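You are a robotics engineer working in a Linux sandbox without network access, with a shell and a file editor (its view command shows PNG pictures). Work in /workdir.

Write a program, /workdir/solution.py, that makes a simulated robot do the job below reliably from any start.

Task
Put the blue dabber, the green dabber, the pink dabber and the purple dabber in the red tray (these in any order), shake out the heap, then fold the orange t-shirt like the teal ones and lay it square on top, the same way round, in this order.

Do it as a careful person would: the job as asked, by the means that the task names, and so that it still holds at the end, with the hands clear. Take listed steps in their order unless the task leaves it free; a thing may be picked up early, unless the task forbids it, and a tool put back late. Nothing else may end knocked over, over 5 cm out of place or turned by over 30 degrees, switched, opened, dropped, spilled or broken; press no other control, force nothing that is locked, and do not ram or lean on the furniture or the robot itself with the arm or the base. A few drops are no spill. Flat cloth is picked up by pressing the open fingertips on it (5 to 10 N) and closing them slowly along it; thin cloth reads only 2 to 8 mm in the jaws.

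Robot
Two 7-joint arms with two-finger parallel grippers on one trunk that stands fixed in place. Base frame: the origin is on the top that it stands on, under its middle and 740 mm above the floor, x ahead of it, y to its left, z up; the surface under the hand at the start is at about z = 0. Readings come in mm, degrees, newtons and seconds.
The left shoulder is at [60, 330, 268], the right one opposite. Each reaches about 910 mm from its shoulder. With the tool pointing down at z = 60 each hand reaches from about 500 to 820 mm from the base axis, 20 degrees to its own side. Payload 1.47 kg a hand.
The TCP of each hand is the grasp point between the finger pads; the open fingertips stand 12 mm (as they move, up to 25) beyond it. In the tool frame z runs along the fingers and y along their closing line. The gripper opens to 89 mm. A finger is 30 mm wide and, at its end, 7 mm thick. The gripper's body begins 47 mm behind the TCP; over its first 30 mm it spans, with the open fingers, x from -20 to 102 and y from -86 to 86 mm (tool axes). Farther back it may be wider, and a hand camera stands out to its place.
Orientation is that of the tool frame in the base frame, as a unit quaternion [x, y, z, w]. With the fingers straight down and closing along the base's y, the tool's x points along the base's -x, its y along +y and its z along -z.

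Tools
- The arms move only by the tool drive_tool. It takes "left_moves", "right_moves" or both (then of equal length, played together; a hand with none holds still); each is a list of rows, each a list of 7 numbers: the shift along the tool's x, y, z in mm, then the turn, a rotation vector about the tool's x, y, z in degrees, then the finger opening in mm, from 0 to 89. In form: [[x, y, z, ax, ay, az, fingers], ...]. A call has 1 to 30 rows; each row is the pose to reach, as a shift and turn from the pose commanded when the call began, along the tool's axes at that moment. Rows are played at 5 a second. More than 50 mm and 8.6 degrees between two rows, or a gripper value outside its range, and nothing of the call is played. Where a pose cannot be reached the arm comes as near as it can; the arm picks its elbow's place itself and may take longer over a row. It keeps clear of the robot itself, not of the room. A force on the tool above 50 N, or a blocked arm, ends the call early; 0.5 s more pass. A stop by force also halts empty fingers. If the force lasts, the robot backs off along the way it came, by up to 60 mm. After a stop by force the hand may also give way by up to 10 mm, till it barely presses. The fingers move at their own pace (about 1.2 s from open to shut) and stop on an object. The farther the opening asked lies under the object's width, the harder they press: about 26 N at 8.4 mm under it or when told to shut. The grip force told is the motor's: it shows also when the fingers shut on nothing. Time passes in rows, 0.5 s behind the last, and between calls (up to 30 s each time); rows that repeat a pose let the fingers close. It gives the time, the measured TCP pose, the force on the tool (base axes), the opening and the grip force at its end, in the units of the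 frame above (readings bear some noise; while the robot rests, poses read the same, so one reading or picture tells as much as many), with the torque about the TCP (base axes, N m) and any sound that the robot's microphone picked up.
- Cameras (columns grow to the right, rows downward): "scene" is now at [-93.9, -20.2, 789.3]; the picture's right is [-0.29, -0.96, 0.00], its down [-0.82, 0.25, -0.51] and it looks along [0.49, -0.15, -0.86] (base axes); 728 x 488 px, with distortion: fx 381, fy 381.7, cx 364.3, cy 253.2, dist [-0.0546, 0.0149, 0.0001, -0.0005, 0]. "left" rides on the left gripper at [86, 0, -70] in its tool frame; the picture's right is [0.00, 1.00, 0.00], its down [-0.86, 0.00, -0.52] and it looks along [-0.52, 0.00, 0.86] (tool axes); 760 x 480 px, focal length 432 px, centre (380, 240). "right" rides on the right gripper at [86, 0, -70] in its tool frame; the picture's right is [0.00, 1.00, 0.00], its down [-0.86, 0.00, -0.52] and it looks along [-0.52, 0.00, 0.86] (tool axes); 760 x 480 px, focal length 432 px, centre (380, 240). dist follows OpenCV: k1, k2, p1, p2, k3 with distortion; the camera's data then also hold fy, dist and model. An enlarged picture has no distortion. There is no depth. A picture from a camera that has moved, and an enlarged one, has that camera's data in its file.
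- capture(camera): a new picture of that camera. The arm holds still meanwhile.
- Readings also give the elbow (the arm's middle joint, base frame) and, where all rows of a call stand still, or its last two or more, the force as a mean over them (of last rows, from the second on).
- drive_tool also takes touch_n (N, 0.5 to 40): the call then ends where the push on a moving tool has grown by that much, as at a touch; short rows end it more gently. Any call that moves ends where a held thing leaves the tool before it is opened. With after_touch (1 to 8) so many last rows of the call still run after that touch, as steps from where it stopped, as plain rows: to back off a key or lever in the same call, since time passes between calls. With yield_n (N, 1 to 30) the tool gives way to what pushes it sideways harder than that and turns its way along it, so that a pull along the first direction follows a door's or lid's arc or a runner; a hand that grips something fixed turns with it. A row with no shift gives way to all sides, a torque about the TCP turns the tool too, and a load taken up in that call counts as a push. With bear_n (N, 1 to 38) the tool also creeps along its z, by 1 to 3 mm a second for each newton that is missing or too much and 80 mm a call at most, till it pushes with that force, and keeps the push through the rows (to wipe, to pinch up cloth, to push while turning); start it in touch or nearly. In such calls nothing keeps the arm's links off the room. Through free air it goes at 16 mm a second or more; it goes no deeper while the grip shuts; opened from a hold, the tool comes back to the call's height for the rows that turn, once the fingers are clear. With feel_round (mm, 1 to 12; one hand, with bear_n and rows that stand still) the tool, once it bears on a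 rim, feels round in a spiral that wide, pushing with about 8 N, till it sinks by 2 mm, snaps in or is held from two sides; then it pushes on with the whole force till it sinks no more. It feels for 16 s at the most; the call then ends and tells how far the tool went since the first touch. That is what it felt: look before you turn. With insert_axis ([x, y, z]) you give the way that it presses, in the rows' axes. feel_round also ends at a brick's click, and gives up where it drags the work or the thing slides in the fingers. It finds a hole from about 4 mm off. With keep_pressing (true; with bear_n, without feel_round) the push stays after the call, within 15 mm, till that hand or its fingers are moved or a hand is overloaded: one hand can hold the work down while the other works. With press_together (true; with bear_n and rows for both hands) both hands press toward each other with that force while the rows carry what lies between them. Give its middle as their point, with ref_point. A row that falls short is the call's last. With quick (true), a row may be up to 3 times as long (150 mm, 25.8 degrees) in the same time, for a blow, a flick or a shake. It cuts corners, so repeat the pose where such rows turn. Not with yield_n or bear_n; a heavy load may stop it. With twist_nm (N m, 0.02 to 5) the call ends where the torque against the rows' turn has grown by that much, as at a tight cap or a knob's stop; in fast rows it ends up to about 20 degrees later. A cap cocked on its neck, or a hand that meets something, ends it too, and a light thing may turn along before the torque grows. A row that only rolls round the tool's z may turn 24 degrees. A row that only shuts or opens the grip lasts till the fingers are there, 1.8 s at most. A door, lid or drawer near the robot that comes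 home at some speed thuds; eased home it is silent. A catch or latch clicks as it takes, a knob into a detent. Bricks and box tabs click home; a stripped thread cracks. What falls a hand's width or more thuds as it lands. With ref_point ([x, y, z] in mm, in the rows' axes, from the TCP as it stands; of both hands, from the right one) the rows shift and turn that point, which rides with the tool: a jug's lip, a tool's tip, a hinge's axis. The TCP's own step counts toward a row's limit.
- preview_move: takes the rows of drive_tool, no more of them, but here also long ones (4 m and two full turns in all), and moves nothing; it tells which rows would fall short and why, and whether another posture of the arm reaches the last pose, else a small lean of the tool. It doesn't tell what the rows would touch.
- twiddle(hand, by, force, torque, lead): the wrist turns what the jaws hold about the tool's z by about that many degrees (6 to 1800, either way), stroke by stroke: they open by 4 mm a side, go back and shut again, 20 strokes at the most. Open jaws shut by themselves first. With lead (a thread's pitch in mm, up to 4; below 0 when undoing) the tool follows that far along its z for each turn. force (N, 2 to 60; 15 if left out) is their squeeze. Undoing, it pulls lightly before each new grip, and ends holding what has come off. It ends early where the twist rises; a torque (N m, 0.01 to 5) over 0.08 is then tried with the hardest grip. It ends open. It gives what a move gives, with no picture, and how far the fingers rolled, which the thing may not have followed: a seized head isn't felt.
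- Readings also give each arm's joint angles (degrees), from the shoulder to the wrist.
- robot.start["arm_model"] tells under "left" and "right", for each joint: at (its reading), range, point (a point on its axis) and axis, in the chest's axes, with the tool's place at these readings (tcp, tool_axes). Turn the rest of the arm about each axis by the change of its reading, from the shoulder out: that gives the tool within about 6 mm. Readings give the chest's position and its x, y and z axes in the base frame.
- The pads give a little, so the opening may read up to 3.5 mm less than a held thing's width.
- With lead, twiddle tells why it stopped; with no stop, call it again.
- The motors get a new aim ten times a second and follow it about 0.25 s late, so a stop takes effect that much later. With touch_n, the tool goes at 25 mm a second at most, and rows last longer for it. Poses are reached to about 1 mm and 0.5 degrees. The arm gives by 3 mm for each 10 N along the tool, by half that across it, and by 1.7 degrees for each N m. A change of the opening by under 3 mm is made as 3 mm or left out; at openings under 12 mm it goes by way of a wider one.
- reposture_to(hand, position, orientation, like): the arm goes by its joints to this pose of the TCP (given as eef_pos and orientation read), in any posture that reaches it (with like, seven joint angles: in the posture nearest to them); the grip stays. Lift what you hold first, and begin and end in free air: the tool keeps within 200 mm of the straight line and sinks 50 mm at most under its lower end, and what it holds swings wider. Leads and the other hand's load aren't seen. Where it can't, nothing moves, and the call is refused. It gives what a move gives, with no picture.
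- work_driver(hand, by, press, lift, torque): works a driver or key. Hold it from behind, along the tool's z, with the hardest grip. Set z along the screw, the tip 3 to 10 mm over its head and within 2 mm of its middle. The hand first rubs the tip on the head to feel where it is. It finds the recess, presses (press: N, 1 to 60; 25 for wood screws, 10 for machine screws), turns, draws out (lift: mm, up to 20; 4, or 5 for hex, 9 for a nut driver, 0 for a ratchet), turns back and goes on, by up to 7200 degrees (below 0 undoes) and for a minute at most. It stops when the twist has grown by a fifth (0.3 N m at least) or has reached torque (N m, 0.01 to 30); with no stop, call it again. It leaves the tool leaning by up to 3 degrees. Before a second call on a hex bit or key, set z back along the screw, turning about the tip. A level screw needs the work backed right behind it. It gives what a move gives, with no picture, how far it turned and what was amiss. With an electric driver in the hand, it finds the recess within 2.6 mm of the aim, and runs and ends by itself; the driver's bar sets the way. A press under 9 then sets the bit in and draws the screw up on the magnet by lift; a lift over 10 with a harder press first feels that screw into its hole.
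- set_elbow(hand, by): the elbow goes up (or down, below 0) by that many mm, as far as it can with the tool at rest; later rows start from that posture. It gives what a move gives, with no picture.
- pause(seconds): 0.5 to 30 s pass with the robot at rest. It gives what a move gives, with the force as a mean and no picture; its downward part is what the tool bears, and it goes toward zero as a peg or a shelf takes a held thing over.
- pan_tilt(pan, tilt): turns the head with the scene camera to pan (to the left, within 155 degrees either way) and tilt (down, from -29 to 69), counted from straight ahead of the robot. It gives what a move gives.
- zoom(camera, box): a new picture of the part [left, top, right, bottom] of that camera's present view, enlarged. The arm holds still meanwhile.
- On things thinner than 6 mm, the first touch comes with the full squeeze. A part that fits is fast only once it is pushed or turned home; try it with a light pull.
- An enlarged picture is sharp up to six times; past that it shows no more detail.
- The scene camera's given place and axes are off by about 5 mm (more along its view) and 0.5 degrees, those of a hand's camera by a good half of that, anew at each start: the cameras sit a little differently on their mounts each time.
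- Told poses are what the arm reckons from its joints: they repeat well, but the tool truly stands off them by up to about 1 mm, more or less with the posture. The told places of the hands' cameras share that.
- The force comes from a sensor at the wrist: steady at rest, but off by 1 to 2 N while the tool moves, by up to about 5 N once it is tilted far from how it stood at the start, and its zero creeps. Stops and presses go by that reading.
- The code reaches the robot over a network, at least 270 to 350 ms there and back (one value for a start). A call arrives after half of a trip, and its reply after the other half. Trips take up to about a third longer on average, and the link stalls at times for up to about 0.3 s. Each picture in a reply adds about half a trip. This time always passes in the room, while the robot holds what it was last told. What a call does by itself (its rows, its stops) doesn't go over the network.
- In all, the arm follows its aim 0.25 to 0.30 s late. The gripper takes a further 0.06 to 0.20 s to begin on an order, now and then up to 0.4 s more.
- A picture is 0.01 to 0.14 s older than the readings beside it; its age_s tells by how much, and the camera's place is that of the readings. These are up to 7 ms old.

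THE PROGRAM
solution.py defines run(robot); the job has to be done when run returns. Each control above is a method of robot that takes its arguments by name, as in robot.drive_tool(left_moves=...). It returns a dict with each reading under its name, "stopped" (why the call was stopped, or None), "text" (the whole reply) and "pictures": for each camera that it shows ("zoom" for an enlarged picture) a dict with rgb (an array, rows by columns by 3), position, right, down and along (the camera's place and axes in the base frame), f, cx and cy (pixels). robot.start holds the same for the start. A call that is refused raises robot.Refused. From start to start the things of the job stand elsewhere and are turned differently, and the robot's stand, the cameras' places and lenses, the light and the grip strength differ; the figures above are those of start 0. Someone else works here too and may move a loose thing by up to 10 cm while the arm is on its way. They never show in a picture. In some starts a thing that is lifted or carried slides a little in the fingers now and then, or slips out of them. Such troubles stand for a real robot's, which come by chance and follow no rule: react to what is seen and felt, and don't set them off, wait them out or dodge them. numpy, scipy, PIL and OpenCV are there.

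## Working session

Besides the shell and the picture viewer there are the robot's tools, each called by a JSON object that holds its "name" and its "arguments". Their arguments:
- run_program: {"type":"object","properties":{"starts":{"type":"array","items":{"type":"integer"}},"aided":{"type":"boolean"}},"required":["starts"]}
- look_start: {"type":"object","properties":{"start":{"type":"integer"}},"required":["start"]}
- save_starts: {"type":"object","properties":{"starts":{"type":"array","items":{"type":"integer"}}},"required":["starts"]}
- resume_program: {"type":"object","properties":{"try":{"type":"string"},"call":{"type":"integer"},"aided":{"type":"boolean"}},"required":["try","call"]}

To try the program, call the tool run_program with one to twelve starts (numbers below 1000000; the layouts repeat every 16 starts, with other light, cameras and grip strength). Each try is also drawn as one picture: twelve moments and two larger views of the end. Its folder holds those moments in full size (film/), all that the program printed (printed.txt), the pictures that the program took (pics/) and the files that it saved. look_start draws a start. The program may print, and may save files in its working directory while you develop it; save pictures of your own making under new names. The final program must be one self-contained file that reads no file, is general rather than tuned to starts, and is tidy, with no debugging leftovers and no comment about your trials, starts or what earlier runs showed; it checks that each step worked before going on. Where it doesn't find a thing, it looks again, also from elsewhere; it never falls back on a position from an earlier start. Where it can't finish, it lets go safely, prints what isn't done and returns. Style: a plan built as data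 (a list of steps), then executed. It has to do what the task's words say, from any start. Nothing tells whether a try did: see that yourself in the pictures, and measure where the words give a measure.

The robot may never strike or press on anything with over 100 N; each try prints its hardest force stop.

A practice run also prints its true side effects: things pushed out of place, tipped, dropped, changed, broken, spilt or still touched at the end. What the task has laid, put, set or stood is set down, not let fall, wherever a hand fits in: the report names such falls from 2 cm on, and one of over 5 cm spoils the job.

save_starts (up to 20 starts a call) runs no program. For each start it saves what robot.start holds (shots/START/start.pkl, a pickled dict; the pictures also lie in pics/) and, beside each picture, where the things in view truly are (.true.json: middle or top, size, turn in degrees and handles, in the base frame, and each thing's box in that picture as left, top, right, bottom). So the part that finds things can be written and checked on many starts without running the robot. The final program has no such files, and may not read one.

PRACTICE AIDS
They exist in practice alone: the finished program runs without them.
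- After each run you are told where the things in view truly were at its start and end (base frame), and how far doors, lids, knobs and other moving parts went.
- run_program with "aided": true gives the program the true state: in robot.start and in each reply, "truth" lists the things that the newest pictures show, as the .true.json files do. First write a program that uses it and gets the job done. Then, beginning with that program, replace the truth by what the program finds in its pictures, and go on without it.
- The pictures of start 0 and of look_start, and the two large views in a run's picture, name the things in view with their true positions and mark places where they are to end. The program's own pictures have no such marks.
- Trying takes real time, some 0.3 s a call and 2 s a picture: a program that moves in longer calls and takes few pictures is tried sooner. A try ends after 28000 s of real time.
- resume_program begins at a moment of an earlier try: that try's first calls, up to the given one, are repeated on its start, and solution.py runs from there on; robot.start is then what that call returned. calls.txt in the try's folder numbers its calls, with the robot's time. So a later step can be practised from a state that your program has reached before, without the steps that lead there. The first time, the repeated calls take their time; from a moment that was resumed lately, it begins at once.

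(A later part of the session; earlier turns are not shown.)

{"name": "run_program", "arguments": {"starts": [128,129,130,131,132,133,134,136,137,138,139,141], "aided": true}}

```text
start 128: the program ran to its end; ended at 421 s after 218 calls; force stops 0; side effects: none; picture: runs/035_start128/film.png
truly, at the start (base frame, mm): dabber middle [461.0, -480.0, 31.0], turned -93.0 degrees; red tray top [264.0, -322.0, 4.0], turned 93.0 degrees; dabber middle [465.0, -400.0, 31.0], turned -93.0 degrees; dabber middle [389.0, -476.0, 31.0], turned -93.0 degrees; dabber middle [393.0, -396.0, 31.0], turned -93.0 degrees; orange t-shirt middle [305.0, -37.0, 33.0], its own corners (two of the hem, then the upper outer ends) [[231.0, -35.0, 2.0], [295.0, -30.0, 2.0], [346.0, -134.0, 1.0], [248.0, 41.0, 1.0]], the middle of its top edge [394.0, -54.0, 2.0], 20% lying open; white palette middle [427.0, -438.0, 5.0], turned 87.0 degrees; red tray middle [264.0, -322.0, 15.0], turned 93.0 degrees; grey shirt tray middle [98.0, -604.0, 43.0], turned 88.0 degrees; folded teal t-shirt middle [365.0, 315.0, 31.0], turned 118.0 degrees; folded teal t-shirt middle [359.0, 311.0, 10.0], turned 116.0 degrees
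truly, at the end (base frame, mm): dabber middle [227.0, -287.0, 31.0], turned -59.0 degrees; red tray top [264.0, -322.0, 4.0], turned 93.0 degrees; dabber middle [233.0, -358.0, 31.0], turned -93.0 degrees; dabber middle [288.0, -283.0, 31.0], turned -58.0 degrees; dabber middle [290.0, -356.0, 31.0], turned -88.0 degrees; orange t-shirt middle [370.0, 320.0, 54.0], its own corners (two of the hem, then the upper outer ends) [[300.0, 219.0, 46.0], [262.0, 313.0, 54.0], [349.0, 277.0, 52.0], [323.0, 353.0, 50.0]], the middle of its top edge [276.0, 259.0, 43.0], 28% lying open; folded teal t-shirt middle [365.0, 316.0, 31.0], turned 118.0 degrees; white palette middle [427.0, -438.0, 5.0], turned 87.0 degrees; folded teal t-shirt middle [359.0, 311.0, 10.0], turned 116.0 degrees; red tray middle [264.0, -322.0, 15.0], turned 93.0 degrees
put the blue dabber in the red tray: the blue dabber slipped out of the fingers
Done.

start 129: the program ran to its end; ended at 625 s after 339 calls; force stops 0; side effects: dabber green was dropped, not set down; dabber was let fall 7 cm into its place; picture: runs/035_start129/film.png
truly, at the start (base frame, mm): dabber middle [399.0, -312.0, 31.0], turned 99.0 degrees; red tray top [269.0, -328.0, 4.0], turned 93.0 degrees; dabber middle [412.0, -391.0, 31.0], turned 99.0 degrees; dabber middle [470.0, -301.0, 31.0], turned 99.0 degrees; dabber middle [483.0, -380.0, 31.0], turned 99.0 degrees; orange t-shirt middle [295.0, -3.0, 33.0], its own corners (two of the hem, then the upper outer ends) [[369.0, -5.0, 2.0], [305.0, -10.0, 2.0], [254.0, 94.0, 1.0], [352.0, -81.0, 1.0]], the middle of its top edge [206.0, 14.0, 2.0], 20% lying open; white palette middle [441.0, -346.0, 5.0], turned -81.0 degrees; red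 tray middle [269.0, -328.0, 15.0], turned 93.0 degrees; grey shirt tray middle [95.0, -562.0, 43.0], turned 88.0 degrees
truly, at the end (base frame, mm): dabber middle [233.0, -292.0, 31.0], turned 108.0 degrees; red tray top [269.0, -328.0, 4.0], turned 93.0 degrees; dabber middle [284.0, -376.0, 19.0], turned 39.0 degrees; dabber middle [292.0, -291.0, 31.0], turned 105.0 degrees; dabber middle [236.0, -365.0, 31.0], turned 95.0 degrees; orange t-shirt middle [343.0, 333.0, 55.0], its own corners (two of the hem, then the upper outer ends) [[223.0, 299.0, 50.0], [262.0, 374.0, 61.0], [333.0, 380.0, 61.0], [289.0, 289.0, 61.0]], the middle of its top edge [237.0, 343.0, 51.0], 26% lying open; folded teal t-shirt middle [332.0, 339.0, 31.0], turned 80.0 degrees; white palette middle [441.0, -346.0, 5.0], turned -81.0 degrees; folded teal t-shirt middle [322.0, 342.0, 10.0], turned 78.0 degrees; red tray middle [269.0, -328.0, 15.0], turned 93.0 degrees
put the green dabber in the red tray: the green dabber slipped out of the fingers
fold in the right side: the shirt does not lie straight and flat
Done.

start 130: the program ran to its end; ended at 1482 s after 769 calls; force stops 0; side effects: none; picture: runs/035_start130/film.png
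truly, at the start (base frame, mm): dabber middle [411.0, -395.0, 31.0], turned 112.0 degrees; red tray top [241.0, -291.0, 4.0], turned 114.0 degrees; dabber middle [441.0, -470.0, 31.0], turned 112.0 degrees; dabber middle [478.0, -369.0, 31.0], turned 112.0 degrees; dabber middle [508.0, -443.0, 31.0], turned 112.0 degrees; orange t-shirt middle [305.0, 13.0, 33.0], its own corners (two of the hem, then the upper outer ends) [[231.0, 15.0, 2.0], [295.0, 20.0, 2.0], [346.0, -84.0, 1.0], [248.0, 91.0, 1.0]], the middle of its top edge [394.0, -4.0, 2.0], 20% lying open; white palette middle [459.0, -419.0, 5.0], turned -68.0 degrees; grey shirt tray middle [136.0, -561.0, 43.0], turned 89.0 degrees; red tray middle [241.0, -291.0, 15.0], turned 114.0 degrees
truly, at the end (base frame, mm): dabber middle [197.0, -263.0, 31.0], turned 144.0 degrees; red tray top [241.0, -291.0, 4.0], turned 114.0 degrees; dabber middle [230.0, -336.0, 31.0], turned 131.0 degrees; dabber middle [251.0, -241.0, 31.0], turned 142.0 degrees; dabber middle [281.0, -308.0, 31.0], turned 131.0 degrees; orange t-shirt middle [391.0, 360.0, 54.0], its own corners (two of the hem, then the upper outer ends) [[270.0, 340.0, 46.0], [317.0, 442.0, 46.0], [365.0, 409.0, 54.0], [377.0, 404.0, 50.0]], the middle of its top edge [296.0, 423.0, 43.0], 27% lying open; folded teal t-shirt middle [381.0, 364.0, 31.0], turned 62.0 degrees; folded teal t-shirt middle [372.0, 360.0, 10.0], turned 60.0 degrees; white palette middle [459.0, -419.0, 5.0], turned -68.0 degrees; red tray middle [241.0, -291.0, 15.0], turned 114.0 degrees; grey shirt tray middle [136.0, -561.0, 43.0], turned 89.0 degrees
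shake out the heap and lay the shirt flat: the fingers do not hold the cloth
fold the shirt in half: a hand fell short of its pose
fold the shirt in half: the shirt does not lie straight and flat
shake out the heap and lay the shirt flat: the shirt does not come to lie flat
shake out the heap and lay the shirt flat: the shirt does not come to lie flat
Done.

start 131: the program ran to its end; ended at 5229 s after 2691 calls; force stops 0; side effects: pressed on wally- with the arm or base; picture: runs/035_start131/film.png
truly, at the start (base frame, mm): dabber middle [572.0, -489.0, 31.0], turned -117.0 degrees; dabber middle [608.0, -417.0, 31.0], turned -117.0 degrees; dabber middle [508.0, -457.0, 31.0], turned -117.0 degrees; dabber middle [544.0, -385.0, 31.0], turned -117.0 degrees; orange t-shirt middle [405.0, -37.0, 33.0], its own corners (two of the hem, then the upper outer ends) [[331.0, -35.0, 2.0], [395.0, -30.0, 2.0], [446.0, -134.0, 1.0], [348.0, 41.0, 1.0]], the middle of its top edge [494.0, -54.0, 2.0], 20% lying open; red tray middle [303.0, -338.0, 15.0], turned 107.0 degrees; white palette middle [558.0, -437.0, 5.0], turned 63.0 degrees; grey shirt tray middle [220.0, -600.0, 43.0], turned 88.0 degrees
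truly, at the end (base frame, mm): dabber middle [266.0, -312.0, 31.0], turned -95.0 degrees; red tray top [303.0, -338.0, 4.0], turned 107.0 degrees; dabber middle [286.0, -381.0, 31.0], turned -121.0 degrees; dabber middle [321.0, -294.0, 31.0], turned -94.0 degrees; dabber middle [343.0, -362.0, 31.0], turned -117.0 degrees; orange t-shirt middle [483.0, 354.0, 54.0], its own corners (two of the hem, then the upper outer ends) [[373.0, 333.0, 50.0], [405.0, 433.0, 51.0], [440.0, 325.0, 54.0], [445.0, 369.0, 46.0]], the middle of its top edge [379.0, 403.0, 43.0], 29% lying open; folded teal t-shirt middle [475.0, 351.0, 31.0], turned 69.0 degrees; folded teal t-shirt middle [466.0, 348.0, 10.0], turned 66.0 degrees; red tray middle [303.0, -338.0, 15.0], turned 107.0 degrees; white palette middle [558.0, -437.0, 5.0], turned 63.0 degrees; grey shirt tray middle [220.0, -600.0, 43.0], turned 88.0 degrees
shake out the heap and lay the shirt flat: the fingers do not hold the cloth
fold the shirt in half: the shirt does not lie straight and flat
shake out the heap and lay the shirt flat: the shirt does not come to lie flat
fold in the right side: the shirt does not lie straight and flat
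shake out the heap and lay the shirt flat: the shirt does not come to lie flat
shake out the heap and lay the shirt flat: the shirt does not come to lie flat
fold the shirt in half: stopped in row 12 (right hand): the arm was blocked (upper arm on something outside); the commanded pose is now the measured one
fold the shirt in half: stopped in row 12 (right hand): the arm was blocked (upper arm on something outside); the commanded pose is now the measured one
fold the shirt in half: stopped in row 11 (right hand): the arm was blocked (upper arm on something outside); the commanded pose is now the measured one
while letting go: stopped in row 4 (right hand): the arm was blocked (upper arm on something outside); the commanded pose is now the measured one
shake out the heap and lay the shirt flat: the shirt does not come to lie flat
shake out the heap and lay the shirt flat: the shirt does not come to lie flat
fold the shirt in half: stopped in row 12 (right hand): the arm was blocked (upper arm on something outside); the commanded pose is now the measured one
fold the shirt in half: stopped in row 11 (right hand): the arm was blocked (upper arm on something outside); the commanded pose is now the measured one
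fold the shirt in half: stopped in row 12 (right hand): the arm was blocked (upper arm on something outside); the commanded pose is now the measured one
shake out the heap and lay the shirt flat: the shirt does not come to lie flat
shake out the heap and lay the shirt flat: the shirt does not come to lie flat
shake out the heap and lay the shirt flat: the shirt does not come to lie flat
shake out the heap and lay the shirt flat: the shirt does not come to lie flat
Done.

start 132: the program ran to its end; ended at 896 s after 459 calls; force stops 0; side effects: none; picture: runs/035_start132/film.png
truly, at the start (base frame, mm): dabber middle [547.0, -382.0, 31.0], turned -95.0 degrees; red tray top [313.0, -269.0, 4.0], turned 80.0 degrees; dabber middle [554.0, -302.0, 31.0], turned -95.0 degrees; dabber middle [475.0, -375.0, 31.0], turned -95.0 degrees; dabber middle [483.0, -295.0, 31.0], turned -95.0 degrees; orange t-shirt middle [345.0, -3.0, 33.0], its own corners (two of the hem, then the upper outer ends) [[419.0, -5.0, 2.0], [355.0, -10.0, 2.0], [304.0, 94.0, 1.0], [402.0, -81.0, 1.0]], the middle of its top edge [256.0, 14.0, 2.0], 20% lying open; white palette middle [515.0, -339.0, 5.0], turned 85.0 degrees; red tray middle [313.0, -269.0, 15.0], turned 80.0 degrees; grey shirt tray middle [118.0, -557.0, 43.0], turned 87.0 degrees
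truly, at the end (base frame, mm): dabber middle [284.0, -301.0, 31.0], turned -83.0 degrees; red tray top [313.0, -269.0, 4.0], turned 80.0 degrees; dabber middle [289.0, -223.0, 31.0], turned -74.0 degrees; dabber middle [335.0, -306.0, 31.0], turned -83.0 degrees; dabber middle [348.0, -236.0, 31.0], turned -82.0 degrees; orange t-shirt middle [382.0, 355.0, 55.0], its own corners (two of the hem, then the upper outer ends) [[254.0, 351.0, 47.0], [319.0, 422.0, 52.0], [329.0, 366.0, 57.0], [385.0, 414.0, 53.0]], the middle of its top edge [271.0, 394.0, 43.0], 28% lying open; folded teal t-shirt middle [369.0, 358.0, 31.0], turned 62.0 degrees; folded teal t-shirt middle [361.0, 354.0, 10.0], turned 59.0 degrees; white palette middle [515.0, -339.0, 5.0], turned 85.0 degrees; red tray middle [313.0, -269.0, 15.0], turned 80.0 degrees
lay it on the teal pile: the fingers do not hold the cloth
lay it on the teal pile: the shirt is not folded neatly
Done.

start 133: the program ran to its end; ended at 193 s after 140 calls; force stops 0; side effects: dabber pink on the floor; dabber pink was dropped, not set down; picture: runs/035_start133/film.png
truly, at the start (base frame, mm): dabber middle [403.0, -346.0, 31.0], turned 157.0 degrees; red tray top [249.0, -317.0, 4.0], turned 88.0 degrees; dabber middle [477.0, -377.0, 31.0], turned 157.0 degrees; dabber middle [431.0, -279.0, 31.0], turned 157.0 degrees; dabber middle [505.0, -311.0, 31.0], turned 157.0 degrees; orange t-shirt middle [295.0, -53.0, 33.0], its own corners (two of the hem, then the upper outer ends) [[369.0, -55.0, 2.0], [305.0, -60.0, 2.0], [254.0, 44.0, 1.0], [352.0, -131.0, 1.0]], the middle of its top edge [206.0, -36.0, 2.0], 20% lying open; red tray middle [249.0, -317.0, 15.0], turned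 88.0 degrees; white palette middle [454.0, -328.0, 5.0], turned -23.0 degrees; grey shirt tray middle [64.0, -611.0, 43.0], turned 87.0 degrees
truly, at the end (base frame, mm): dabber middle [214.0, -348.0, 31.0], turned 152.0 degrees; red tray top [249.0, -317.0, 4.0], turned 88.0 degrees; dabber middle [216.0, -277.0, 31.0], turned -178.0 degrees; dabber middle [505.0, -311.0, 31.0], turned 157.0 degrees; orange t-shirt middle [295.0, -53.0, 33.0], its own corners (two of the hem, then the upper outer ends) [[369.0, -55.0, 2.0], [305.0, -60.0, 2.0], [254.0, 44.0, 1.0], [352.0, -131.0, 1.0]], the middle of its top edge [206.0, -36.0, 2.0], 20% lying open; white palette middle [454.0, -328.0, 5.0], turned -23.0 degrees; folded teal t-shirt middle [349.0, 259.0, 31.0], turned 102.0 degrees; folded teal t-shirt middle [338.0, 247.0, 10.0], turned 100.0 degrees; red tray middle [249.0, -317.0, 15.0], turned 88.0 degrees
put the pink dabber in the red tray: the pink dabber slipped out of the fingers
put the pink dabber in the red tray: the pink dabber is nowhere to be seen
put the pink dabber in the red tray: the pink dabber is nowhere to be seen
put the pink dabber in the red tray: the pink dabber is nowhere to be seen
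put the pink dabber in the red tray: the pink dabber is nowhere to be seen
put the pink dabber in the red tray: the pink dabber is nowhere to be seen
Not done: put the pink dabber in the red tray; put the purple dabber in the red tray; see that all dabbers are in the tray; shake out the heap and lay the shirt flat; fold in the left side; fold in the right side; fold the shirt in half; lay it on the teal pile; see that it lies square on the pile; see that the dabbers are still in the tray

start 134: the program ran to its end; ended at 5201 s after 2651 calls; force stops 0; side effects: pressed on wally- with the arm or base; picture: runs/035_start134/film.png
truly, at the start (base frame, mm): dabber middle [543.0, -245.0, 31.0], turned 59.0 degrees; red tray top [314.0, -367.0, 4.0], turned 97.0 degrees; dabber middle [503.0, -314.0, 31.0], turned 59.0 degrees; dabber middle [605.0, -282.0, 31.0], turned 59.0 degrees; dabber middle [565.0, -351.0, 31.0], turned 59.0 degrees; orange t-shirt middle [395.0, -53.0, 33.0], its own corners (two of the hem, then the upper outer ends) [[469.0, -55.0, 2.0], [405.0, -60.0, 2.0], [354.0, 44.0, 1.0], [452.0, -131.0, 1.0]], the middle of its top edge [306.0, -36.0, 2.0], 20% lying open; red tray middle [314.0, -367.0, 15.0], turned 97.0 degrees; grey shirt tray middle [206.0, -610.0, 43.0], turned 89.0 degrees; white palette middle [554.0, -298.0, 5.0], turned -121.0 degrees
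truly, at the end (base frame, mm): dabber middle [276.0, -337.0, 31.0], turned 48.0 degrees; red tray top [314.0, -367.0, 4.0], turned 97.0 degrees; dabber middle [284.0, -408.0, 31.0], turned 39.0 degrees; dabber middle [335.0, -329.0, 31.0], turned 55.0 degrees; dabber middle [344.0, -401.0, 31.0], turned 48.0 degrees; orange t-shirt middle [316.0, -120.0, 13.0], its own corners (two of the hem, then the upper outer ends) [[434.0, -287.0, 2.0], [395.0, -277.0, 4.0], [277.0, -56.0, 10.0], [364.0, 20.0, 6.0]], the middle of its top edge [133.0, -45.0, 12.0], 52% lying open; folded teal t-shirt middle [449.0, 339.0, 31.0], turned 116.0 degrees; folded teal t-shirt middle [441.0, 334.0, 10.0], turned 113.0 degrees; red tray middle [314.0, -367.0, 15.0], turned 97.0 degrees; white palette middle [554.0, -298.0, 5.0], turned -121.0 degrees; grey shirt tray middle [206.0, -610.0, 43.0], turned 89.0 degrees
 stopped in row 3 (right hand): the arm was blocked (upper arm on something outside); the commanded pose is now the measured one
fold the shirt in half: stopped in row 11 (right hand): the arm was blocked (upper arm on something outside); the commanded pose is now the measured one
shake out the heap and lay the shirt flat: stopped in row 3 (right hand): the held thing left the tool; the commanded pose is now the measured one
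shake out the heap and lay the shirt flat: the shirt does not come to lie flat
shake out the heap and lay the shirt flat: the shirt does not come to lie flat
shake out the heap and lay the shirt flat: the shirt does not come to lie flat
shake out the heap and lay the shirt flat: the shirt does not come to lie flat
shake out the heap and lay the shirt flat: the shirt does not come to lie flat
fold the shirt in half: stopped in row 12 (right hand): the arm was blocked (upper arm on something outside); the commanded pose is now the measured one
while letting go: stopped in row 3 (right hand): the arm was blocked (upper arm on something outside); the commanded pose is now the measured one
fold the shirt in half: stopped in row 11 (right hand): the arm was blocked (upper arm on something outside); the commanded pose is now the measured one
while letting go: stopped in row 4 (right hand): the arm was blocked (upper arm on something outside); the commanded pose is now the measured one
fold the shirt in half: stopped in row 11 (right hand): the arm was blocked (upper arm on something outside); the commanded pose is now the measured one
see that it lies square on the pile: the shirt does not lie square on the pile
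shake out the heap and lay the shirt flat: the shirt does not come to lie flat
shake out the heap and lay the shirt flat: the shirt does not come to lie flat
shake out the heap and lay the shirt flat: the shirt does not come to lie flat
shake out the heap and lay the shirt flat: there is no room for the fingers
shake out the heap and lay the shirt flat: there is no room for the fingers
shake out the heap and lay the shirt flat: there is no room for the fingers
shake out the heap and lay the shirt flat: there is no room for the fingers
shake out the heap and lay the shirt flat: there is no room for the fingers
Not done: shake out the heap and lay the shirt flat; fold in the left side; fold in the right side; fold the shirt in half; lay it on the teal pile; see that it lies square on the pile; see that the dabbers are still in the tray

start 136: the program ran to its end; ended at 1206 s after 595 calls; force stops 0; side effects: none; picture: runs/035_start136/film.png
truly, at the start (base frame, mm): dabber middle [543.0, -341.0, 31.0], turned -80.0 degrees; red tray top [240.0, -292.0, 4.0], turned 118.0 degrees; dabber middle [529.0, -263.0, 31.0], turned -80.0 degrees; dabber middle [472.0, -354.0, 31.0], turned -80.0 degrees; dabber middle [458.0, -275.0, 31.0], turned -80.0 degrees; orange t-shirt middle [345.0, -3.0, 33.0], its own corners (two of the hem, then the upper outer ends) [[419.0, -5.0, 2.0], [355.0, -10.0, 2.0], [304.0, 94.0, 1.0], [402.0, -81.0, 1.0]], the middle of its top edge [256.0, 14.0, 2.0], 20% lying open; grey shirt tray middle [159.0, -560.0, 43.0], turned 92.0 degrees; white palette middle [500.0, -308.0, 5.0], turned 100.0 degrees; red tray middle [240.0, -292.0, 15.0], turned 118.0 degrees; folded teal t-shirt middle [436.0, 324.0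, 31.0], turned 74.0 degrees; folded teal t-shirt middle [426.0, 323.0, 10.0], turned 72.0 degrees
truly, at the end (base frame, mm): dabber middle [192.0, -270.0, 31.0], turned -55.0 degrees; red tray top [240.0, -292.0, 4.0], turned 118.0 degrees; dabber middle [225.0, -334.0, 31.0], turned -90.0 degrees; dabber middle [245.0, -243.0, 31.0], turned -52.0 degrees; dabber middle [280.0, -306.0, 31.0], turned -82.0 degrees; orange t-shirt middle [442.0, 323.0, 55.0], its own corners (two of the hem, then the upper outer ends) [[327.0, 277.0, 52.0], [370.0, 399.0, 49.0], [394.0, 334.0, 65.0], [416.0, 367.0, 55.0]], the middle of its top edge [325.0, 357.0, 44.0], 29% lying open; folded teal t-shirt middle [436.0, 324.0, 31.0], turned 74.0 degrees; folded teal t-shirt middle [426.0, 323.0, 10.0], turned 72.0 degrees; white palette middle [503.0, -308.0, 5.0], turned 98.0 degrees; red tray middle [240.0, -292.0, 15.0], turned 118.0 degrees; grey shirt tray middle [159.0, -560.0, 43.0], turned 92.0 degrees
fold in the right side: the shirt does not lie straight and flat
see that it lies square on the pile: the shirt is not folded neatly
Done.

start 137: the program ran to its end; ended at 2352 s after 1256 calls; force stops 0; side effects: none; picture: runs/035_start137/film.png
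truly, at the start (base frame, mm): dabber middle [550.0, -425.0, 31.0], turned -91.0 degrees; red tray top [312.0, -340.0, 4.0], turned 85.0 degrees; dabber middle [552.0, -345.0, 31.0], turned -91.0 degrees; dabber middle [478.0, -424.0, 31.0], turned -91.0 degrees; dabber middle [480.0, -344.0, 31.0], turned -91.0 degrees; orange t-shirt middle [355.0, -37.0, 33.0], its own corners (two of the hem, then the upper outer ends) [[281.0, -35.0, 2.0], [345.0, -30.0, 2.0], [396.0, -134.0, 1.0], [298.0, 41.0, 1.0]], the middle of its top edge [444.0, -54.0, 2.0], 20% lying open; red tray middle [312.0, -340.0, 15.0], turned 85.0 degrees; white palette middle [515.0, -384.0, 5.0], turned 89.0 degrees
truly, at the end (base frame, mm): dabber middle [277.0, -370.0, 31.0], turned -89.0 degrees; red tray top [309.0, -340.0, 4.0], turned 86.0 degrees; dabber middle [280.0, -298.0, 31.0], turned -80.0 degrees; dabber middle [336.0, -375.0, 31.0], turned -86.0 degrees; dabber middle [341.0, -302.0, 31.0], turned -83.0 degrees; orange t-shirt middle [415.0, 300.0, 54.0], its own corners (two of the hem, then the upper outer ends) [[287.0, 281.0, 50.0], [328.0, 376.0, 53.0], [384.0, 353.0, 51.0], [405.0, 357.0, 51.0]], the middle of its top edge [311.0, 330.0, 51.0], 27% lying open; folded teal t-shirt middle [402.0, 303.0, 31.0], turned 69.0 degrees; folded teal t-shirt middle [393.0, 300.0, 10.0], turned 66.0 degrees; white palette middle [515.0, -385.0, 5.0], turned 89.0 degrees; red tray middle [309.0, -340.0, 15.0], turned 86.0 degrees
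shake out the heap and lay the shirt flat: the fingers do not hold the cloth
shake out the heap and lay the shirt flat: the shirt does not come to lie flat
shake out the heap and lay the shirt flat: a hand fell short of its pose
fold the shirt in half: the shirt does not lie straight and flat
shake out the heap and lay the shirt flat: the shirt does not come to lie flat
shake out the heap and lay the shirt flat: the shirt does not come to lie flat
fold in the right side: the shirt does not lie straight and flat
Done.

start 138: the program ran to its end; ended at 765 s after 398 calls; force stops 0; side effects: dabber purple was dropped, not set down; dabber was let fall 6 cm into its place; picture: runs/035_start138/film.png
truly, at the start (base frame, mm): dabber middle [517.0, -429.0, 31.0], turned -93.0 degrees; red tray top [241.0, -314.0, 4.0], turned 89.0 degrees; dabber middle [521.0, -349.0, 31.0], turned -93.0 degrees; dabber middle [445.0, -425.0, 31.0], turned -93.0 degrees; dabber middle [449.0, -345.0, 31.0], turned -93.0 degrees; orange t-shirt middle [355.0, -37.0, 33.0], its own corners (two of the hem, then the upper outer ends) [[281.0, -35.0, 2.0], [345.0, -30.0, 2.0], [396.0, -134.0, 1.0], [298.0, 41.0, 1.0]], the middle of its top edge [444.0, -54.0, 2.0], 20% lying open; white palette middle [483.0, -387.0, 5.0], turned 87.0 degrees; red tray middle [241.0, -314.0, 15.0], turned 89.0 degrees; grey shirt tray middle [122.0, -603.0, 43.0], turned 90.0 degrees
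truly, at the end (base frame, mm): dabber middle [210.0, -350.0, 31.0], turned -88.0 degrees; red tray top [241.0, -314.0, 4.0], turned 89.0 degrees; dabber middle [209.0, -278.0, 31.0], turned -70.0 degrees; dabber middle [269.0, -350.0, 31.0], turned -85.0 degrees; dabber middle [270.0, -279.0, 31.0], turned -77.0 degrees; orange t-shirt middle [409.0, 336.0, 55.0], its own corners (two of the hem, then the upper outer ends) [[328.0, 260.0, 46.0], [309.0, 381.0, 52.0], [383.0, 301.0, 58.0], [355.0, 355.0, 52.0]], the middle of its top edge [291.0, 322.0, 42.0], 29% lying open; folded teal t-shirt middle [406.0, 333.0, 31.0], turned 97.0 degrees; folded teal t-shirt middle [395.0, 323.0, 10.0], turned 95.0 degrees; white palette middle [483.0, -387.0, 5.0], turned 87.0 degrees; red tray middle [241.0, -314.0, 15.0], turned 89.0 degrees
put the purple dabber in the red tray: the purple dabber slipped out of the fingers
lay it on the teal pile: the fingers do not hold the cloth
lay it on the teal pile: the shirt is not folded neatly
Done.

start 139: the program ran to its end; ended at 361 s after 196 calls; force stops 0; side effects: none; picture: runs/035_start139/film.png
truly, at the start (base frame, mm): dabber middle [501.0, -314.0, 31.0], turned 85.0 degrees; red tray top [321.0, -301.0, 4.0], turned 94.0 degrees; dabber middle [494.0, -394.0, 31.0], turned 85.0 degrees; dabber middle [572.0, -320.0, 31.0], turned 85.0 degrees; dabber middle [565.0, -400.0, 31.0], turned 85.0 degrees; orange t-shirt middle [395.0, -3.0, 33.0], its own corners (two of the hem, then the upper outer ends) [[469.0, -5.0, 2.0], [405.0, -10.0, 2.0], [354.0, 94.0, 1.0], [452.0, -81.0, 1.0]], the middle of its top edge [306.0, 14.0, 2.0], 20% lying open; red tray middle [321.0, -301.0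, 15.0], turned 94.0 degrees; grey shirt tray middle [222.0, -553.0, 43.0], turned 90.0 degrees; white palette middle [533.0, -357.0, 5.0], turned -95.0 degrees
truly, at the end (base frame, mm): dabber middle [292.0, -340.0, 31.0], turned 81.0 degrees; red tray top [321.0, -301.0, 4.0], turned 94.0 degrees; dabber middle [287.0, -267.0, 31.0], turned 109.0 degrees; dabber middle [352.0, -335.0, 31.0], turned 83.0 degrees; dabber middle [347.0, -263.0, 31.0], turned 106.0 degrees; orange t-shirt middle [504.0, 366.0, 55.0], its own corners (two of the hem, then the upper outer ends) [[398.0, 327.0, 55.0], [405.0, 416.0, 55.0], [446.0, 393.0, 48.0], [486.0, 370.0, 57.0]], the middle of its top edge [387.0, 376.0, 43.0], 27% lying open; folded teal t-shirt middle [490.0, 364.0, 31.0], turned 84.0 degrees; folded teal t-shirt middle [480.0, 367.0, 10.0], turned 81.0 degrees; white palette middle [533.0, -357.0, 5.0], turned -95.0 degrees; red tray middle [321.0, -301.0, 15.0], turned 94.0 degrees; grey shirt tray middle [222.0, -553.0, 43.0], turned 90.0 degrees
Done.

start 141: the program ran to its end; ended at 375 s after 198 calls; force stops 0; side effects: none; picture: runs/035_start141/film.png
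truly, at the start (base frame, mm): dabber middle [470.0, -263.0, 31.0], turned 94.0 degrees; red tray top [253.0, -316.0, 4.0], turned 107.0 degrees; dabber middle [475.0, -343.0, 31.0], turned 94.0 degrees; dabber middle [542.0, -259.0, 31.0], turned 94.0 degrees; dabber middle [547.0, -338.0, 31.0], turned 94.0 degrees; orange t-shirt middle [355.0, 13.0, 33.0], its own corners (two of the hem, then the upper outer ends) [[281.0, 15.0, 2.0], [345.0, 20.0, 2.0], [396.0, -84.0, 1.0], [298.0, 91.0, 1.0]], the middle of its top edge [444.0, -4.0, 2.0], 20% lying open; red tray middle [253.0, -316.0, 15.0], turned 107.0 degrees; white palette middle [508.0, -301.0, 5.0], turned -86.0 degrees; grey shirt tray middle [158.0, -559.0, 43.0], turned 89.0 degrees; folded teal t-shirt middle [466.0, 313.0, 31.0], turned 91.0 degrees
truly, at the end (base frame, mm): dabber middle [213.0, -291.0, 31.0], turned 98.0 degrees; red tray top [253.0, -316.0, 4.0], turned 107.0 degrees; dabber middle [236.0, -357.0, 31.0], turned 84.0 degrees; dabber middle [272.0, -268.0, 31.0], turned 102.0 degrees; dabber middle [293.0, -340.0, 31.0], turned 93.0 degrees; orange t-shirt middle [474.0, 314.0, 54.0], its own corners (two of the hem, then the upper outer ends) [[375.0, 273.0, 52.0], [381.0, 350.0, 54.0], [440.0, 264.0, 65.0], [443.0, 359.0, 51.0]], the middle of its top edge [355.0, 318.0, 43.0], 28% lying open; folded teal t-shirt middle [466.0, 313.0, 31.0], turned 91.0 degrees; folded teal t-shirt middle [456.0, 308.0, 10.0], turned 89.0 degrees; white palette middle [508.0, -301.0, 5.0], turned -86.0 degrees; red tray middle [253.0, -316.0, 15.0], turned 107.0 degrees; grey shirt tray middle [158.0, -559.0, 43.0], turned 89.0 degrees
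Done.
```

```bash
cd /workdir/runs; grep -B7 -m1 "SETBACK" 035_start134/log.txt | cut -c1-230; echo; grep -B6 -m1 "SETBACK stopped" 035_start131/log.txt | cut -c1-170; echo; grep -B1 -m1 "SETBACK a hand" 035_start130/log.txt | cut -c1-330; grep -B1 -m1 "SETBACK a hand" 035_start137/log.txt | cut -c1-330;  grep SETB 035_start134/log.txt | head -4 | cut -c1-100
```

```text
#187 drive look_down t=348/1122 |l [481,310,311] w88.8 F[0,1,-1] e[193,322] j-1,164 
#189 repos park t=353/1128 |l [430,380,295] w88.8 F[0,0,0] e[8,325] j-1,-8 
    truth [[377, 267, 51], [335, 358, 48], [406, 331, 57], [410, 373, 54]] neck [339.0, 303.0, 44.0] open 0.29 top 77.0 mid [447.0, 350.0, 54.0] corners [[564, 299], [507, 465], [322, 400], [399, 227]]
    T [[ 87. -86.] [108. 88.] [-87. 110.] [-92. -79.]] neck [-114. 15.] 44.0 own [[-95. -34.] [-93. 66.] [-41. 11.] [-19. 47.]] 77.0
    packet [435.7 344.2] 21.7 [219.7 201.7] out 5 filled 92
    collar [-110 2] 3.55
    final [[ -6.5 8.8] [ 3.3 24.1] [-10.8 11.9] [-20.5 -3.4]] collar 2
    SETBACK the shirt does not lie square on the pile

#1095 repos park t=2113/6352 |l [430,380,295] w20.5 F[0,-1,0] e[7,323] j-0,-8 
    truth [[139, -35, 5], [145, -4, 15], [457, -92, 15], [485, 6, 25]] neck [568.0, -46.0, 2.0] open 0.49 top 40.0 mid [364.0, -32.0, 8.0] corners [[562, 18], [139, 72], 
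    flat? [132.3 -9.5] -5.5 hem 1 widths [170.8 169.5 166.1 166.7 167.6 170.7] top [0.3 7.5 6.5] beyond [-1.3 1.9]
#1097 repos pinch t=2118/6356 |l [143,52,145] w20.5 F[0,-1,0] e[23,423] j4,136 
#1098 reposture_to REFUSED it found no way there; nothing moved
#1099 drive pinch t=2122/6358 |r [197,-132,173] w20.1 F[0,-1,0] e[-117,-311] j44,90 the right upper arm leant on something, up to 61 N / stopped in row 12 (right hand): t
    SETBACK stopped in row 12 (right hand): the arm was blocked (upper arm on something outside); the commanded pose is now the measured one

#193 drive fold_in_half t=356/1089 |l [502,26,42] w3.2 F[2,1,1] e[198,203] j-12,129 |r [494,-90,49] w3.6 F[-3,-2,0] e[178,-228] j-18,132 
    SETBACK a hand fell short of its pose
#386 drive carry t=707/2489 |l [145,-96,426] w2.1 F[0,0,0] e[-17,346] j34,-24 |r [555,-122,417] w4.5 F[0,0,-1] e[180,-270] j-11,-69 left hand out of reach, approached as far as the arm can: row 4 (row 4: the arm would meet the other arm; short by 21.0 mm and 6.0 degrees)
    SETBACK a hand fell short of its pose
    SETBACK the shirt does not lie square on the pile
    SETBACK stopped in row 11 (right hand): the arm was blocked (upper arm on something outside); th
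    SETBACK stopped in row 11 (right hand): the arm was blocked (upper arm on something outside); th
    SETBACK stopped in row 11 (right hand): the arm was blocked (upper arm on something outside); th
```

```bash
cd /workdir; ls; wc -l src/*; cat build.sh; cat src/1_base.py src/2_arms.py
```

```text
__pycache__
build.sh
dev
pics
runs
shots
solution.py
src
start0
   78 src/1_base.py
  209 src/2_arms.py
  212 src/3_eyes.py
  149 src/4_survey.py
  184 src/5_dabbers.py
  131 src/6_cloth.py
  301 src/7_shake.py
  210 src/8_fold.py
  101 src/9_plan.py
 1575 total
#!/bin/bash
# build.sh dev/tN.py : development build
set -e; cd /workdir; cat src/[0-9]*.py dev/hooks.py "$@" > solution.py; python3 -m py_compile solution.py
"""Put four dabbers in the red tray, shake out the orange t-shirt, fold it and lay it on the teal pile.

Lengths are in mm, angles in degrees, places in the base frame. A heading is an angle about the vertical,
counted from straight ahead. The job is the list PLAN at the end of the file; run() works through it.
"""
from contextlib import suppress
from dataclasses import dataclass, replace
from itertools import combinations, product
from typing import Callable

import cv2
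import numpy as np
from scipy import ndimage
from scipy.optimize import least_squares
from scipy.spatial.transform import Rotation

HANDS = ("left", "right")
SIDE = {"left": 1, "right": -1}


class Setback(Exception):
    """Something did not work; the step may be tried again."""


class Disorder(Setback):
    """The shirt does not lie as a step needs it, so the work has to be taken up again further back."""


def unit(heading):
    return np.array([np.cos(np.radians(heading)), np.sin(np.radians(heading))])


def heading_of(vector):
    return float(np.degrees(np.arctan2(vector[1], vector[0])))


def wrap(angle):
    return (angle + 180.0) % 360.0 - 180.0


def norm(vector):
    return float(np.linalg.norm(vector))


def at_height(points, z):
    points = np.asarray(points, float)
    return np.concatenate([points, np.full(points.shape[:-1] + (1,), float(z))], -1)


@dataclass
class Frame:
    """A place on the table with its own axes: along its heading, and across to the left."""
    origin: np.ndarray
    heading: float

    def axes(self):
        return np.array([unit(self.heading), unit(self.heading + 90)])

    def world(self, local):
        return self.origin + np.asarray(local, float) @ self.axes()

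    def local(self, world):
        return (np.asarray(world, float) - self.origin) @ self.axes().T


@dataclass
class Box(Frame):
    """A rectangle round its origin; size is its length along the heading and its width."""
    size: np.ndarray
    height: float = 0.0

    def corners(self, margin=0.0):
        return self.world(np.array([[1, 1], [-1, 1], [-1, -1], [1, -1]]) * (self.size / 2 + margin))

    def distance(self, points):
        """How far points lie outside it; below 0 inside."""
        over = np.abs(self.local(points)) - self.size / 2
        return np.linalg.norm(np.maximum(over, 0), axis=-1) + np.minimum(over.max(-1), 0)


# ---------------------------------------------------------------------------------------------- arms

SHOULDER = {hand: np.array([60.0, 330.0 * side]) for hand, side in SIDE.items()}
SHOULDER_Z = 268.0
UPPER_ARM, FOREARM = 297.7, 351.2
WRIST_OFFSET, WRIST_TO_TIP = 76.0, 272.0
TIP = 25.0              # the nearly shut fingertips stand this far beyond the TCP
FINGER_WIDTH, FINGER_THICKNESS = 30.0, 7.0
ELBOW_ROOM = 130.0      # kept between an elbow joint and a wall
HOVER = 120.0           # fingertips at this height clear all that stands on the table
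FINGERS_DOWN = Rotation.from_quat([0, 1, 0, 0])


@dataclass
class Pose:
    """A hand, told by its fingertips. With yaw 180 the fingers close along y and the camera is on the far side.

    lean tips the fingers away from the shoulder; left out, it is the least that the arm needs there.
    tilt tips them further, by so many degrees toward x and y.
    """
    xy: np.ndarray
    z: float
    yaw: float
    opening: float = 0.0
    lean: float = None
    tilt: tuple = (0.0, 0.0)


def bearing(hand, xy):
    return heading_of(np.asarray(xy[:2]) - SHOULDER[hand])


def roll(hand, xy, yaw):
    """How far the wrist is rolled from the middle of its range."""
    return yaw - 180.0 - bearing(hand, xy)


def easiest_half_turns(hand, stations):
    """The half turns to add to the yaws of these (xy, yaw) so that the wrist rolls least."""
    return min((-360, -180, 0, 180, 360), key=lambda add: max(abs(roll(hand, xy, yaw + add)) for xy, yaw in stations))


def arm_triangle(hand, tip, lean):
    """For an arm in its upright plane: the wrist's reach and distance, and the upper arm's elevation (radians)."""
    lean = np.radians(lean)
    reach = norm(tip[:2] - SHOULDER[hand]) - WRIST_TO_TIP * np.sin(lean) - WRIST_OFFSET * np.cos(lean)
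    rise = tip[2] - SHOULDER_Z + WRIST_TO_TIP * np.cos(lean) - WRIST_OFFSET * np.sin(lean)
    distance = np.hypot(reach, rise)
    cosine = (UPPER_ARM ** 2 + distance ** 2 - FOREARM ** 2) / (2 * UPPER_ARM * distance)
    return reach, distance, np.arctan2(rise, reach) + np.arccos(np.clip(cosine, -1, 1))


def tool_pose(state):
    """The TCP and its rotation for a state [tip x, y, z, yaw, lean toward x, lean toward y, opening]."""
    turn = (Rotation.from_rotvec([state[5], -state[4], 0], degrees=True)
            * Rotation.from_euler("z", state[3], degrees=True) * FINGERS_DOWN)
    return state[:3] - turn.apply([0, 0, TIP]), turn


class Arms:
    """Moves the hands through poses, leaning them so that the arms reach and the elbows stay off the walls."""

    def __init__(self, robot):
        self.robot = robot
        self.reading = robot.start
        self.back_wall = min(self.reading[hand + "_elbow"][0] for hand in HANDS) - ELBOW_ROOM
        self.side_wall = SHOULDER["left"][1] + 2 * ELBOW_ROOM
        self.aim = {hand: self.measured(hand, self.width(hand)) for hand in HANDS}

    def width(self, hand):
        return self.reading[hand + "_gripper_width"]

    def tip(self, hand):
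        return self.aim[hand][:3].copy()

    def pose(self, hand, **changes):
        state = self.aim[hand]
        return Pose(**{"xy": state[:2].copy(), "z": state[2], "yaw": state[3], "opening": state[6], **changes})

    def measured(self, hand, opening):
        turn = Rotation.from_quat(self.reading[hand + "_orientation"])
        fingers = turn.apply([0, 0, 1])
        tip = np.array(self.reading[hand + "_eef_pos"]) + TIP * fingers
        lean = unit(heading_of(fingers)) * np.degrees(np.arctan2(norm(fingers[:2]), -fingers[2]))
        upright = Rotation.from_rotvec([-lean[1], lean[0], 0], degrees=True) * turn
        rolled = wrap(roll(hand, tip, heading_of(upright.apply([0, 1, 0])) - 90))
        return np.array([*tip, rolled + 180 + bearing(hand, tip), *lean, opening])

    def least_lean(self, hand, tip):
        leans = np.arange(-45, 65, 0.25)
        reach, distance, elevation = arm_triangle(hand, tip, leans)
        behind = -1.1 * UPPER_ARM * np.cos(elevation)       # in any direction, for the arm swings its elbow freely
        room = min(SHOULDER[hand][0] - self.back_wall, self.side_wall - SHOULDER[hand][1]) - ELBOW_ROOM
        excess = [distance - 622, 146 - distance, 120 - reach, behind - room]
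        crowded = max(290 - norm(tip[:2] - SHOULDER[hand] * [1, -1]), 0) * np.clip((tip[2] - 130) / 130, 0, 1)
        wished = min(0.3 * crowded, 30)                     # keeps the wrist off the other upper arm
        return leans[np.argmin(10 * np.maximum(excess, 0).sum(0) + np.abs(leans - wished))]

    def lean_vector(self, hand, tip, lean=None):
        return unit(bearing(hand, tip)) * (self.least_lean(hand, tip) if lean is None else lean)

    def state(self, hand, pose):
        """The state for a pose, raised if a corner of the leaning fingers would touch the table."""
        tip = at_height(pose.xy, pose.z)
        state = np.array([*tip, pose.yaw, *self.lean_vector(hand, tip, pose.lean) + pose.tilt, pose.opening])
        droop = np.abs(tool_pose(state)[1].as_matrix()[2, :2]) @ [FINGER_WIDTH / 2, pose.opening / 2 + FINGER_THICKNESS]
        state[2] = max(pose.z, droop + 2)
        return state

    def between(self, hand, first, last, count):
        """count states from first to last; on the way the lean follows what the arm needs."""
        states = np.linspace(first, last, count + 1)
        needed = np.array([self.lean_vector(hand, state[:3]) for state in states])
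        states[:, 4:6] += needed - np.linspace(needed[0], needed[-1], count + 1)
        return states

    def leg(self, start, goal, shift, turn):
        """Rows for all hands from one waypoint to the next, none longer than shift and turn."""
        count = 1
        while True:
            states = {hand: self.between(hand, start[hand], goal[hand], count) for hand in goal}
            longest = 0.0
            for rows in states.values():
                tools = [tool_pose(state) for state in rows]
                for (p, r), (q, s) in zip(tools, tools[1:]):
                    longest = max(longest, norm(q - p) / shift, np.degrees((r.inv() * s).magnitude()) / turn)
            if longest <= 1.001 or count >= 60:
                return {hand: list(rows[1:]) for hand, rows in states.items()}
            count = max(count + 1, int(count * longest))

    def move(self, *waypoints, shift=45.0, within=12.0, **options):
        """Drives through waypoints ({hand: Pose}) in rows of at most shift, and has to end within that of the last.

        Tells whether a touch ended it.
        """
        quick = shift > 50
        now = {hand: self.aim[hand] for hand in HANDS if any(hand in way for way in waypoints)}
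        rows = {hand: [] for hand in now}
        for way in waypoints:
            goal = {hand: self.state(hand, way[hand]) if hand in way else now[hand] for hand in now}
            for hand, states in self.leg(now, goal, shift, 20.0 if quick else 8.0).items():
                rows[hand] += states
            now = goal
        if quick:
            options["quick"] = True
        count = len(next(iter(rows.values())))
        return any(self.play({hand: states[i:i + 30] for hand, states in rows.items()}, within, options)
                   for i in range(0, count, 30))

    def play(self, rows, within, options):
        moves = {}
        for hand, states in rows.items():
            origin, turn = tool_pose(self.aim[hand])
            moves[hand + "_moves"] = [
                np.r_[turn.inv().apply(p - origin), (turn.inv() * r).as_rotvec(degrees=True), state[6]].tolist()
                for state, (p, r) in zip(states, map(tool_pose, states))]
        self.reading = self.robot.drive_tool(**moves, **options)
        stopped = self.reading["stopped"]
        off = 0.0
        for hand, states in rows.items():
            measured = self.measured(hand, states[-1][6])
            miss = norm(measured[:3] - states[-1][:3])
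            cut_short = stopped or (miss > 7 and norm(self.reading[hand + "_contact_force"]) < 8)
            self.aim[hand] = measured if cut_short or "bear_n" in options else states[-1]
            off = max(off, miss)
        touched = bool(stopped) and "touch_n" in options and "as much as was asked" in stopped
        if not touched and (stopped or (off > within and "bear_n" not in options)):
            raise Setback(stopped or "a hand fell short of its pose")
        return touched

    def raise_elbows(self):
        """An elbow that has drifted aside in a swing would drift on toward the walls."""
        for hand in HANDS:
            if abs(self.reading[hand + "_joint angles"][2]) > 18:
                self.reading = self.robot.set_elbow(hand=hand, by=200)

    def travel(self, hand, pose):
        """Goes through free air by the joints and arrives with the elbow upright."""
        state = self.state(hand, pose)
        lean = state[4:6] @ unit(bearing(hand, state))
        _, distance, elevation = arm_triangle(hand, state[:3], lean)
        cosine = (UPPER_ARM ** 2 + FOREARM ** 2 - distance ** 2) / (2 * UPPER_ARM * FOREARM)
        shoulder = 79.8 - np.degrees(elevation)
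        elbow = 202.9 - np.degrees(np.arccos(np.clip(cosine, -1, 1)))
        like = [-SIDE[hand] * bearing(hand, state), shoulder, 0, elbow, 0, 180 - shoulder - elbow - lean,
                SIDE[hand] * roll(hand, state, pose.yaw)]
        position, turn = tool_pose(state)
        try:
            self.reading = self.robot.reposture_to(hand=hand, position=position.tolist(),
                                                   orientation=turn.as_quat().tolist(), like=[float(q) for q in like])
        except self.robot.Refused:
            self.move({hand: replace(pose, opening=self.aim[hand][6])})
            return
        state[6] = self.aim[hand][6]
        self.aim[hand] = self.measured(hand, state[6]) if self.reading["stopped"] else state
        if self.reading["stopped"]:
            raise Setback(self.reading["stopped"])

    def park(self, hands=HANDS):
        """Lifts the hands clear and takes them out of the scene camera's view."""
        low = {hand: self.pose(hand, z=HOVER) for hand in hands if self.tip(hand)[2] < HOVER - 10}
        if low:
            self.move(low)
        for hand in sorted(hands, key=lambda hand: -self.tip(hand)[0]):
            rest = Pose(SHOULDER[hand] + [370, 50 * SIDE[hand]], 270, 180)
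            if norm(self.tip(hand) - at_height(rest.xy, rest.z)) > 5:
                self.travel(hand, rest)
```

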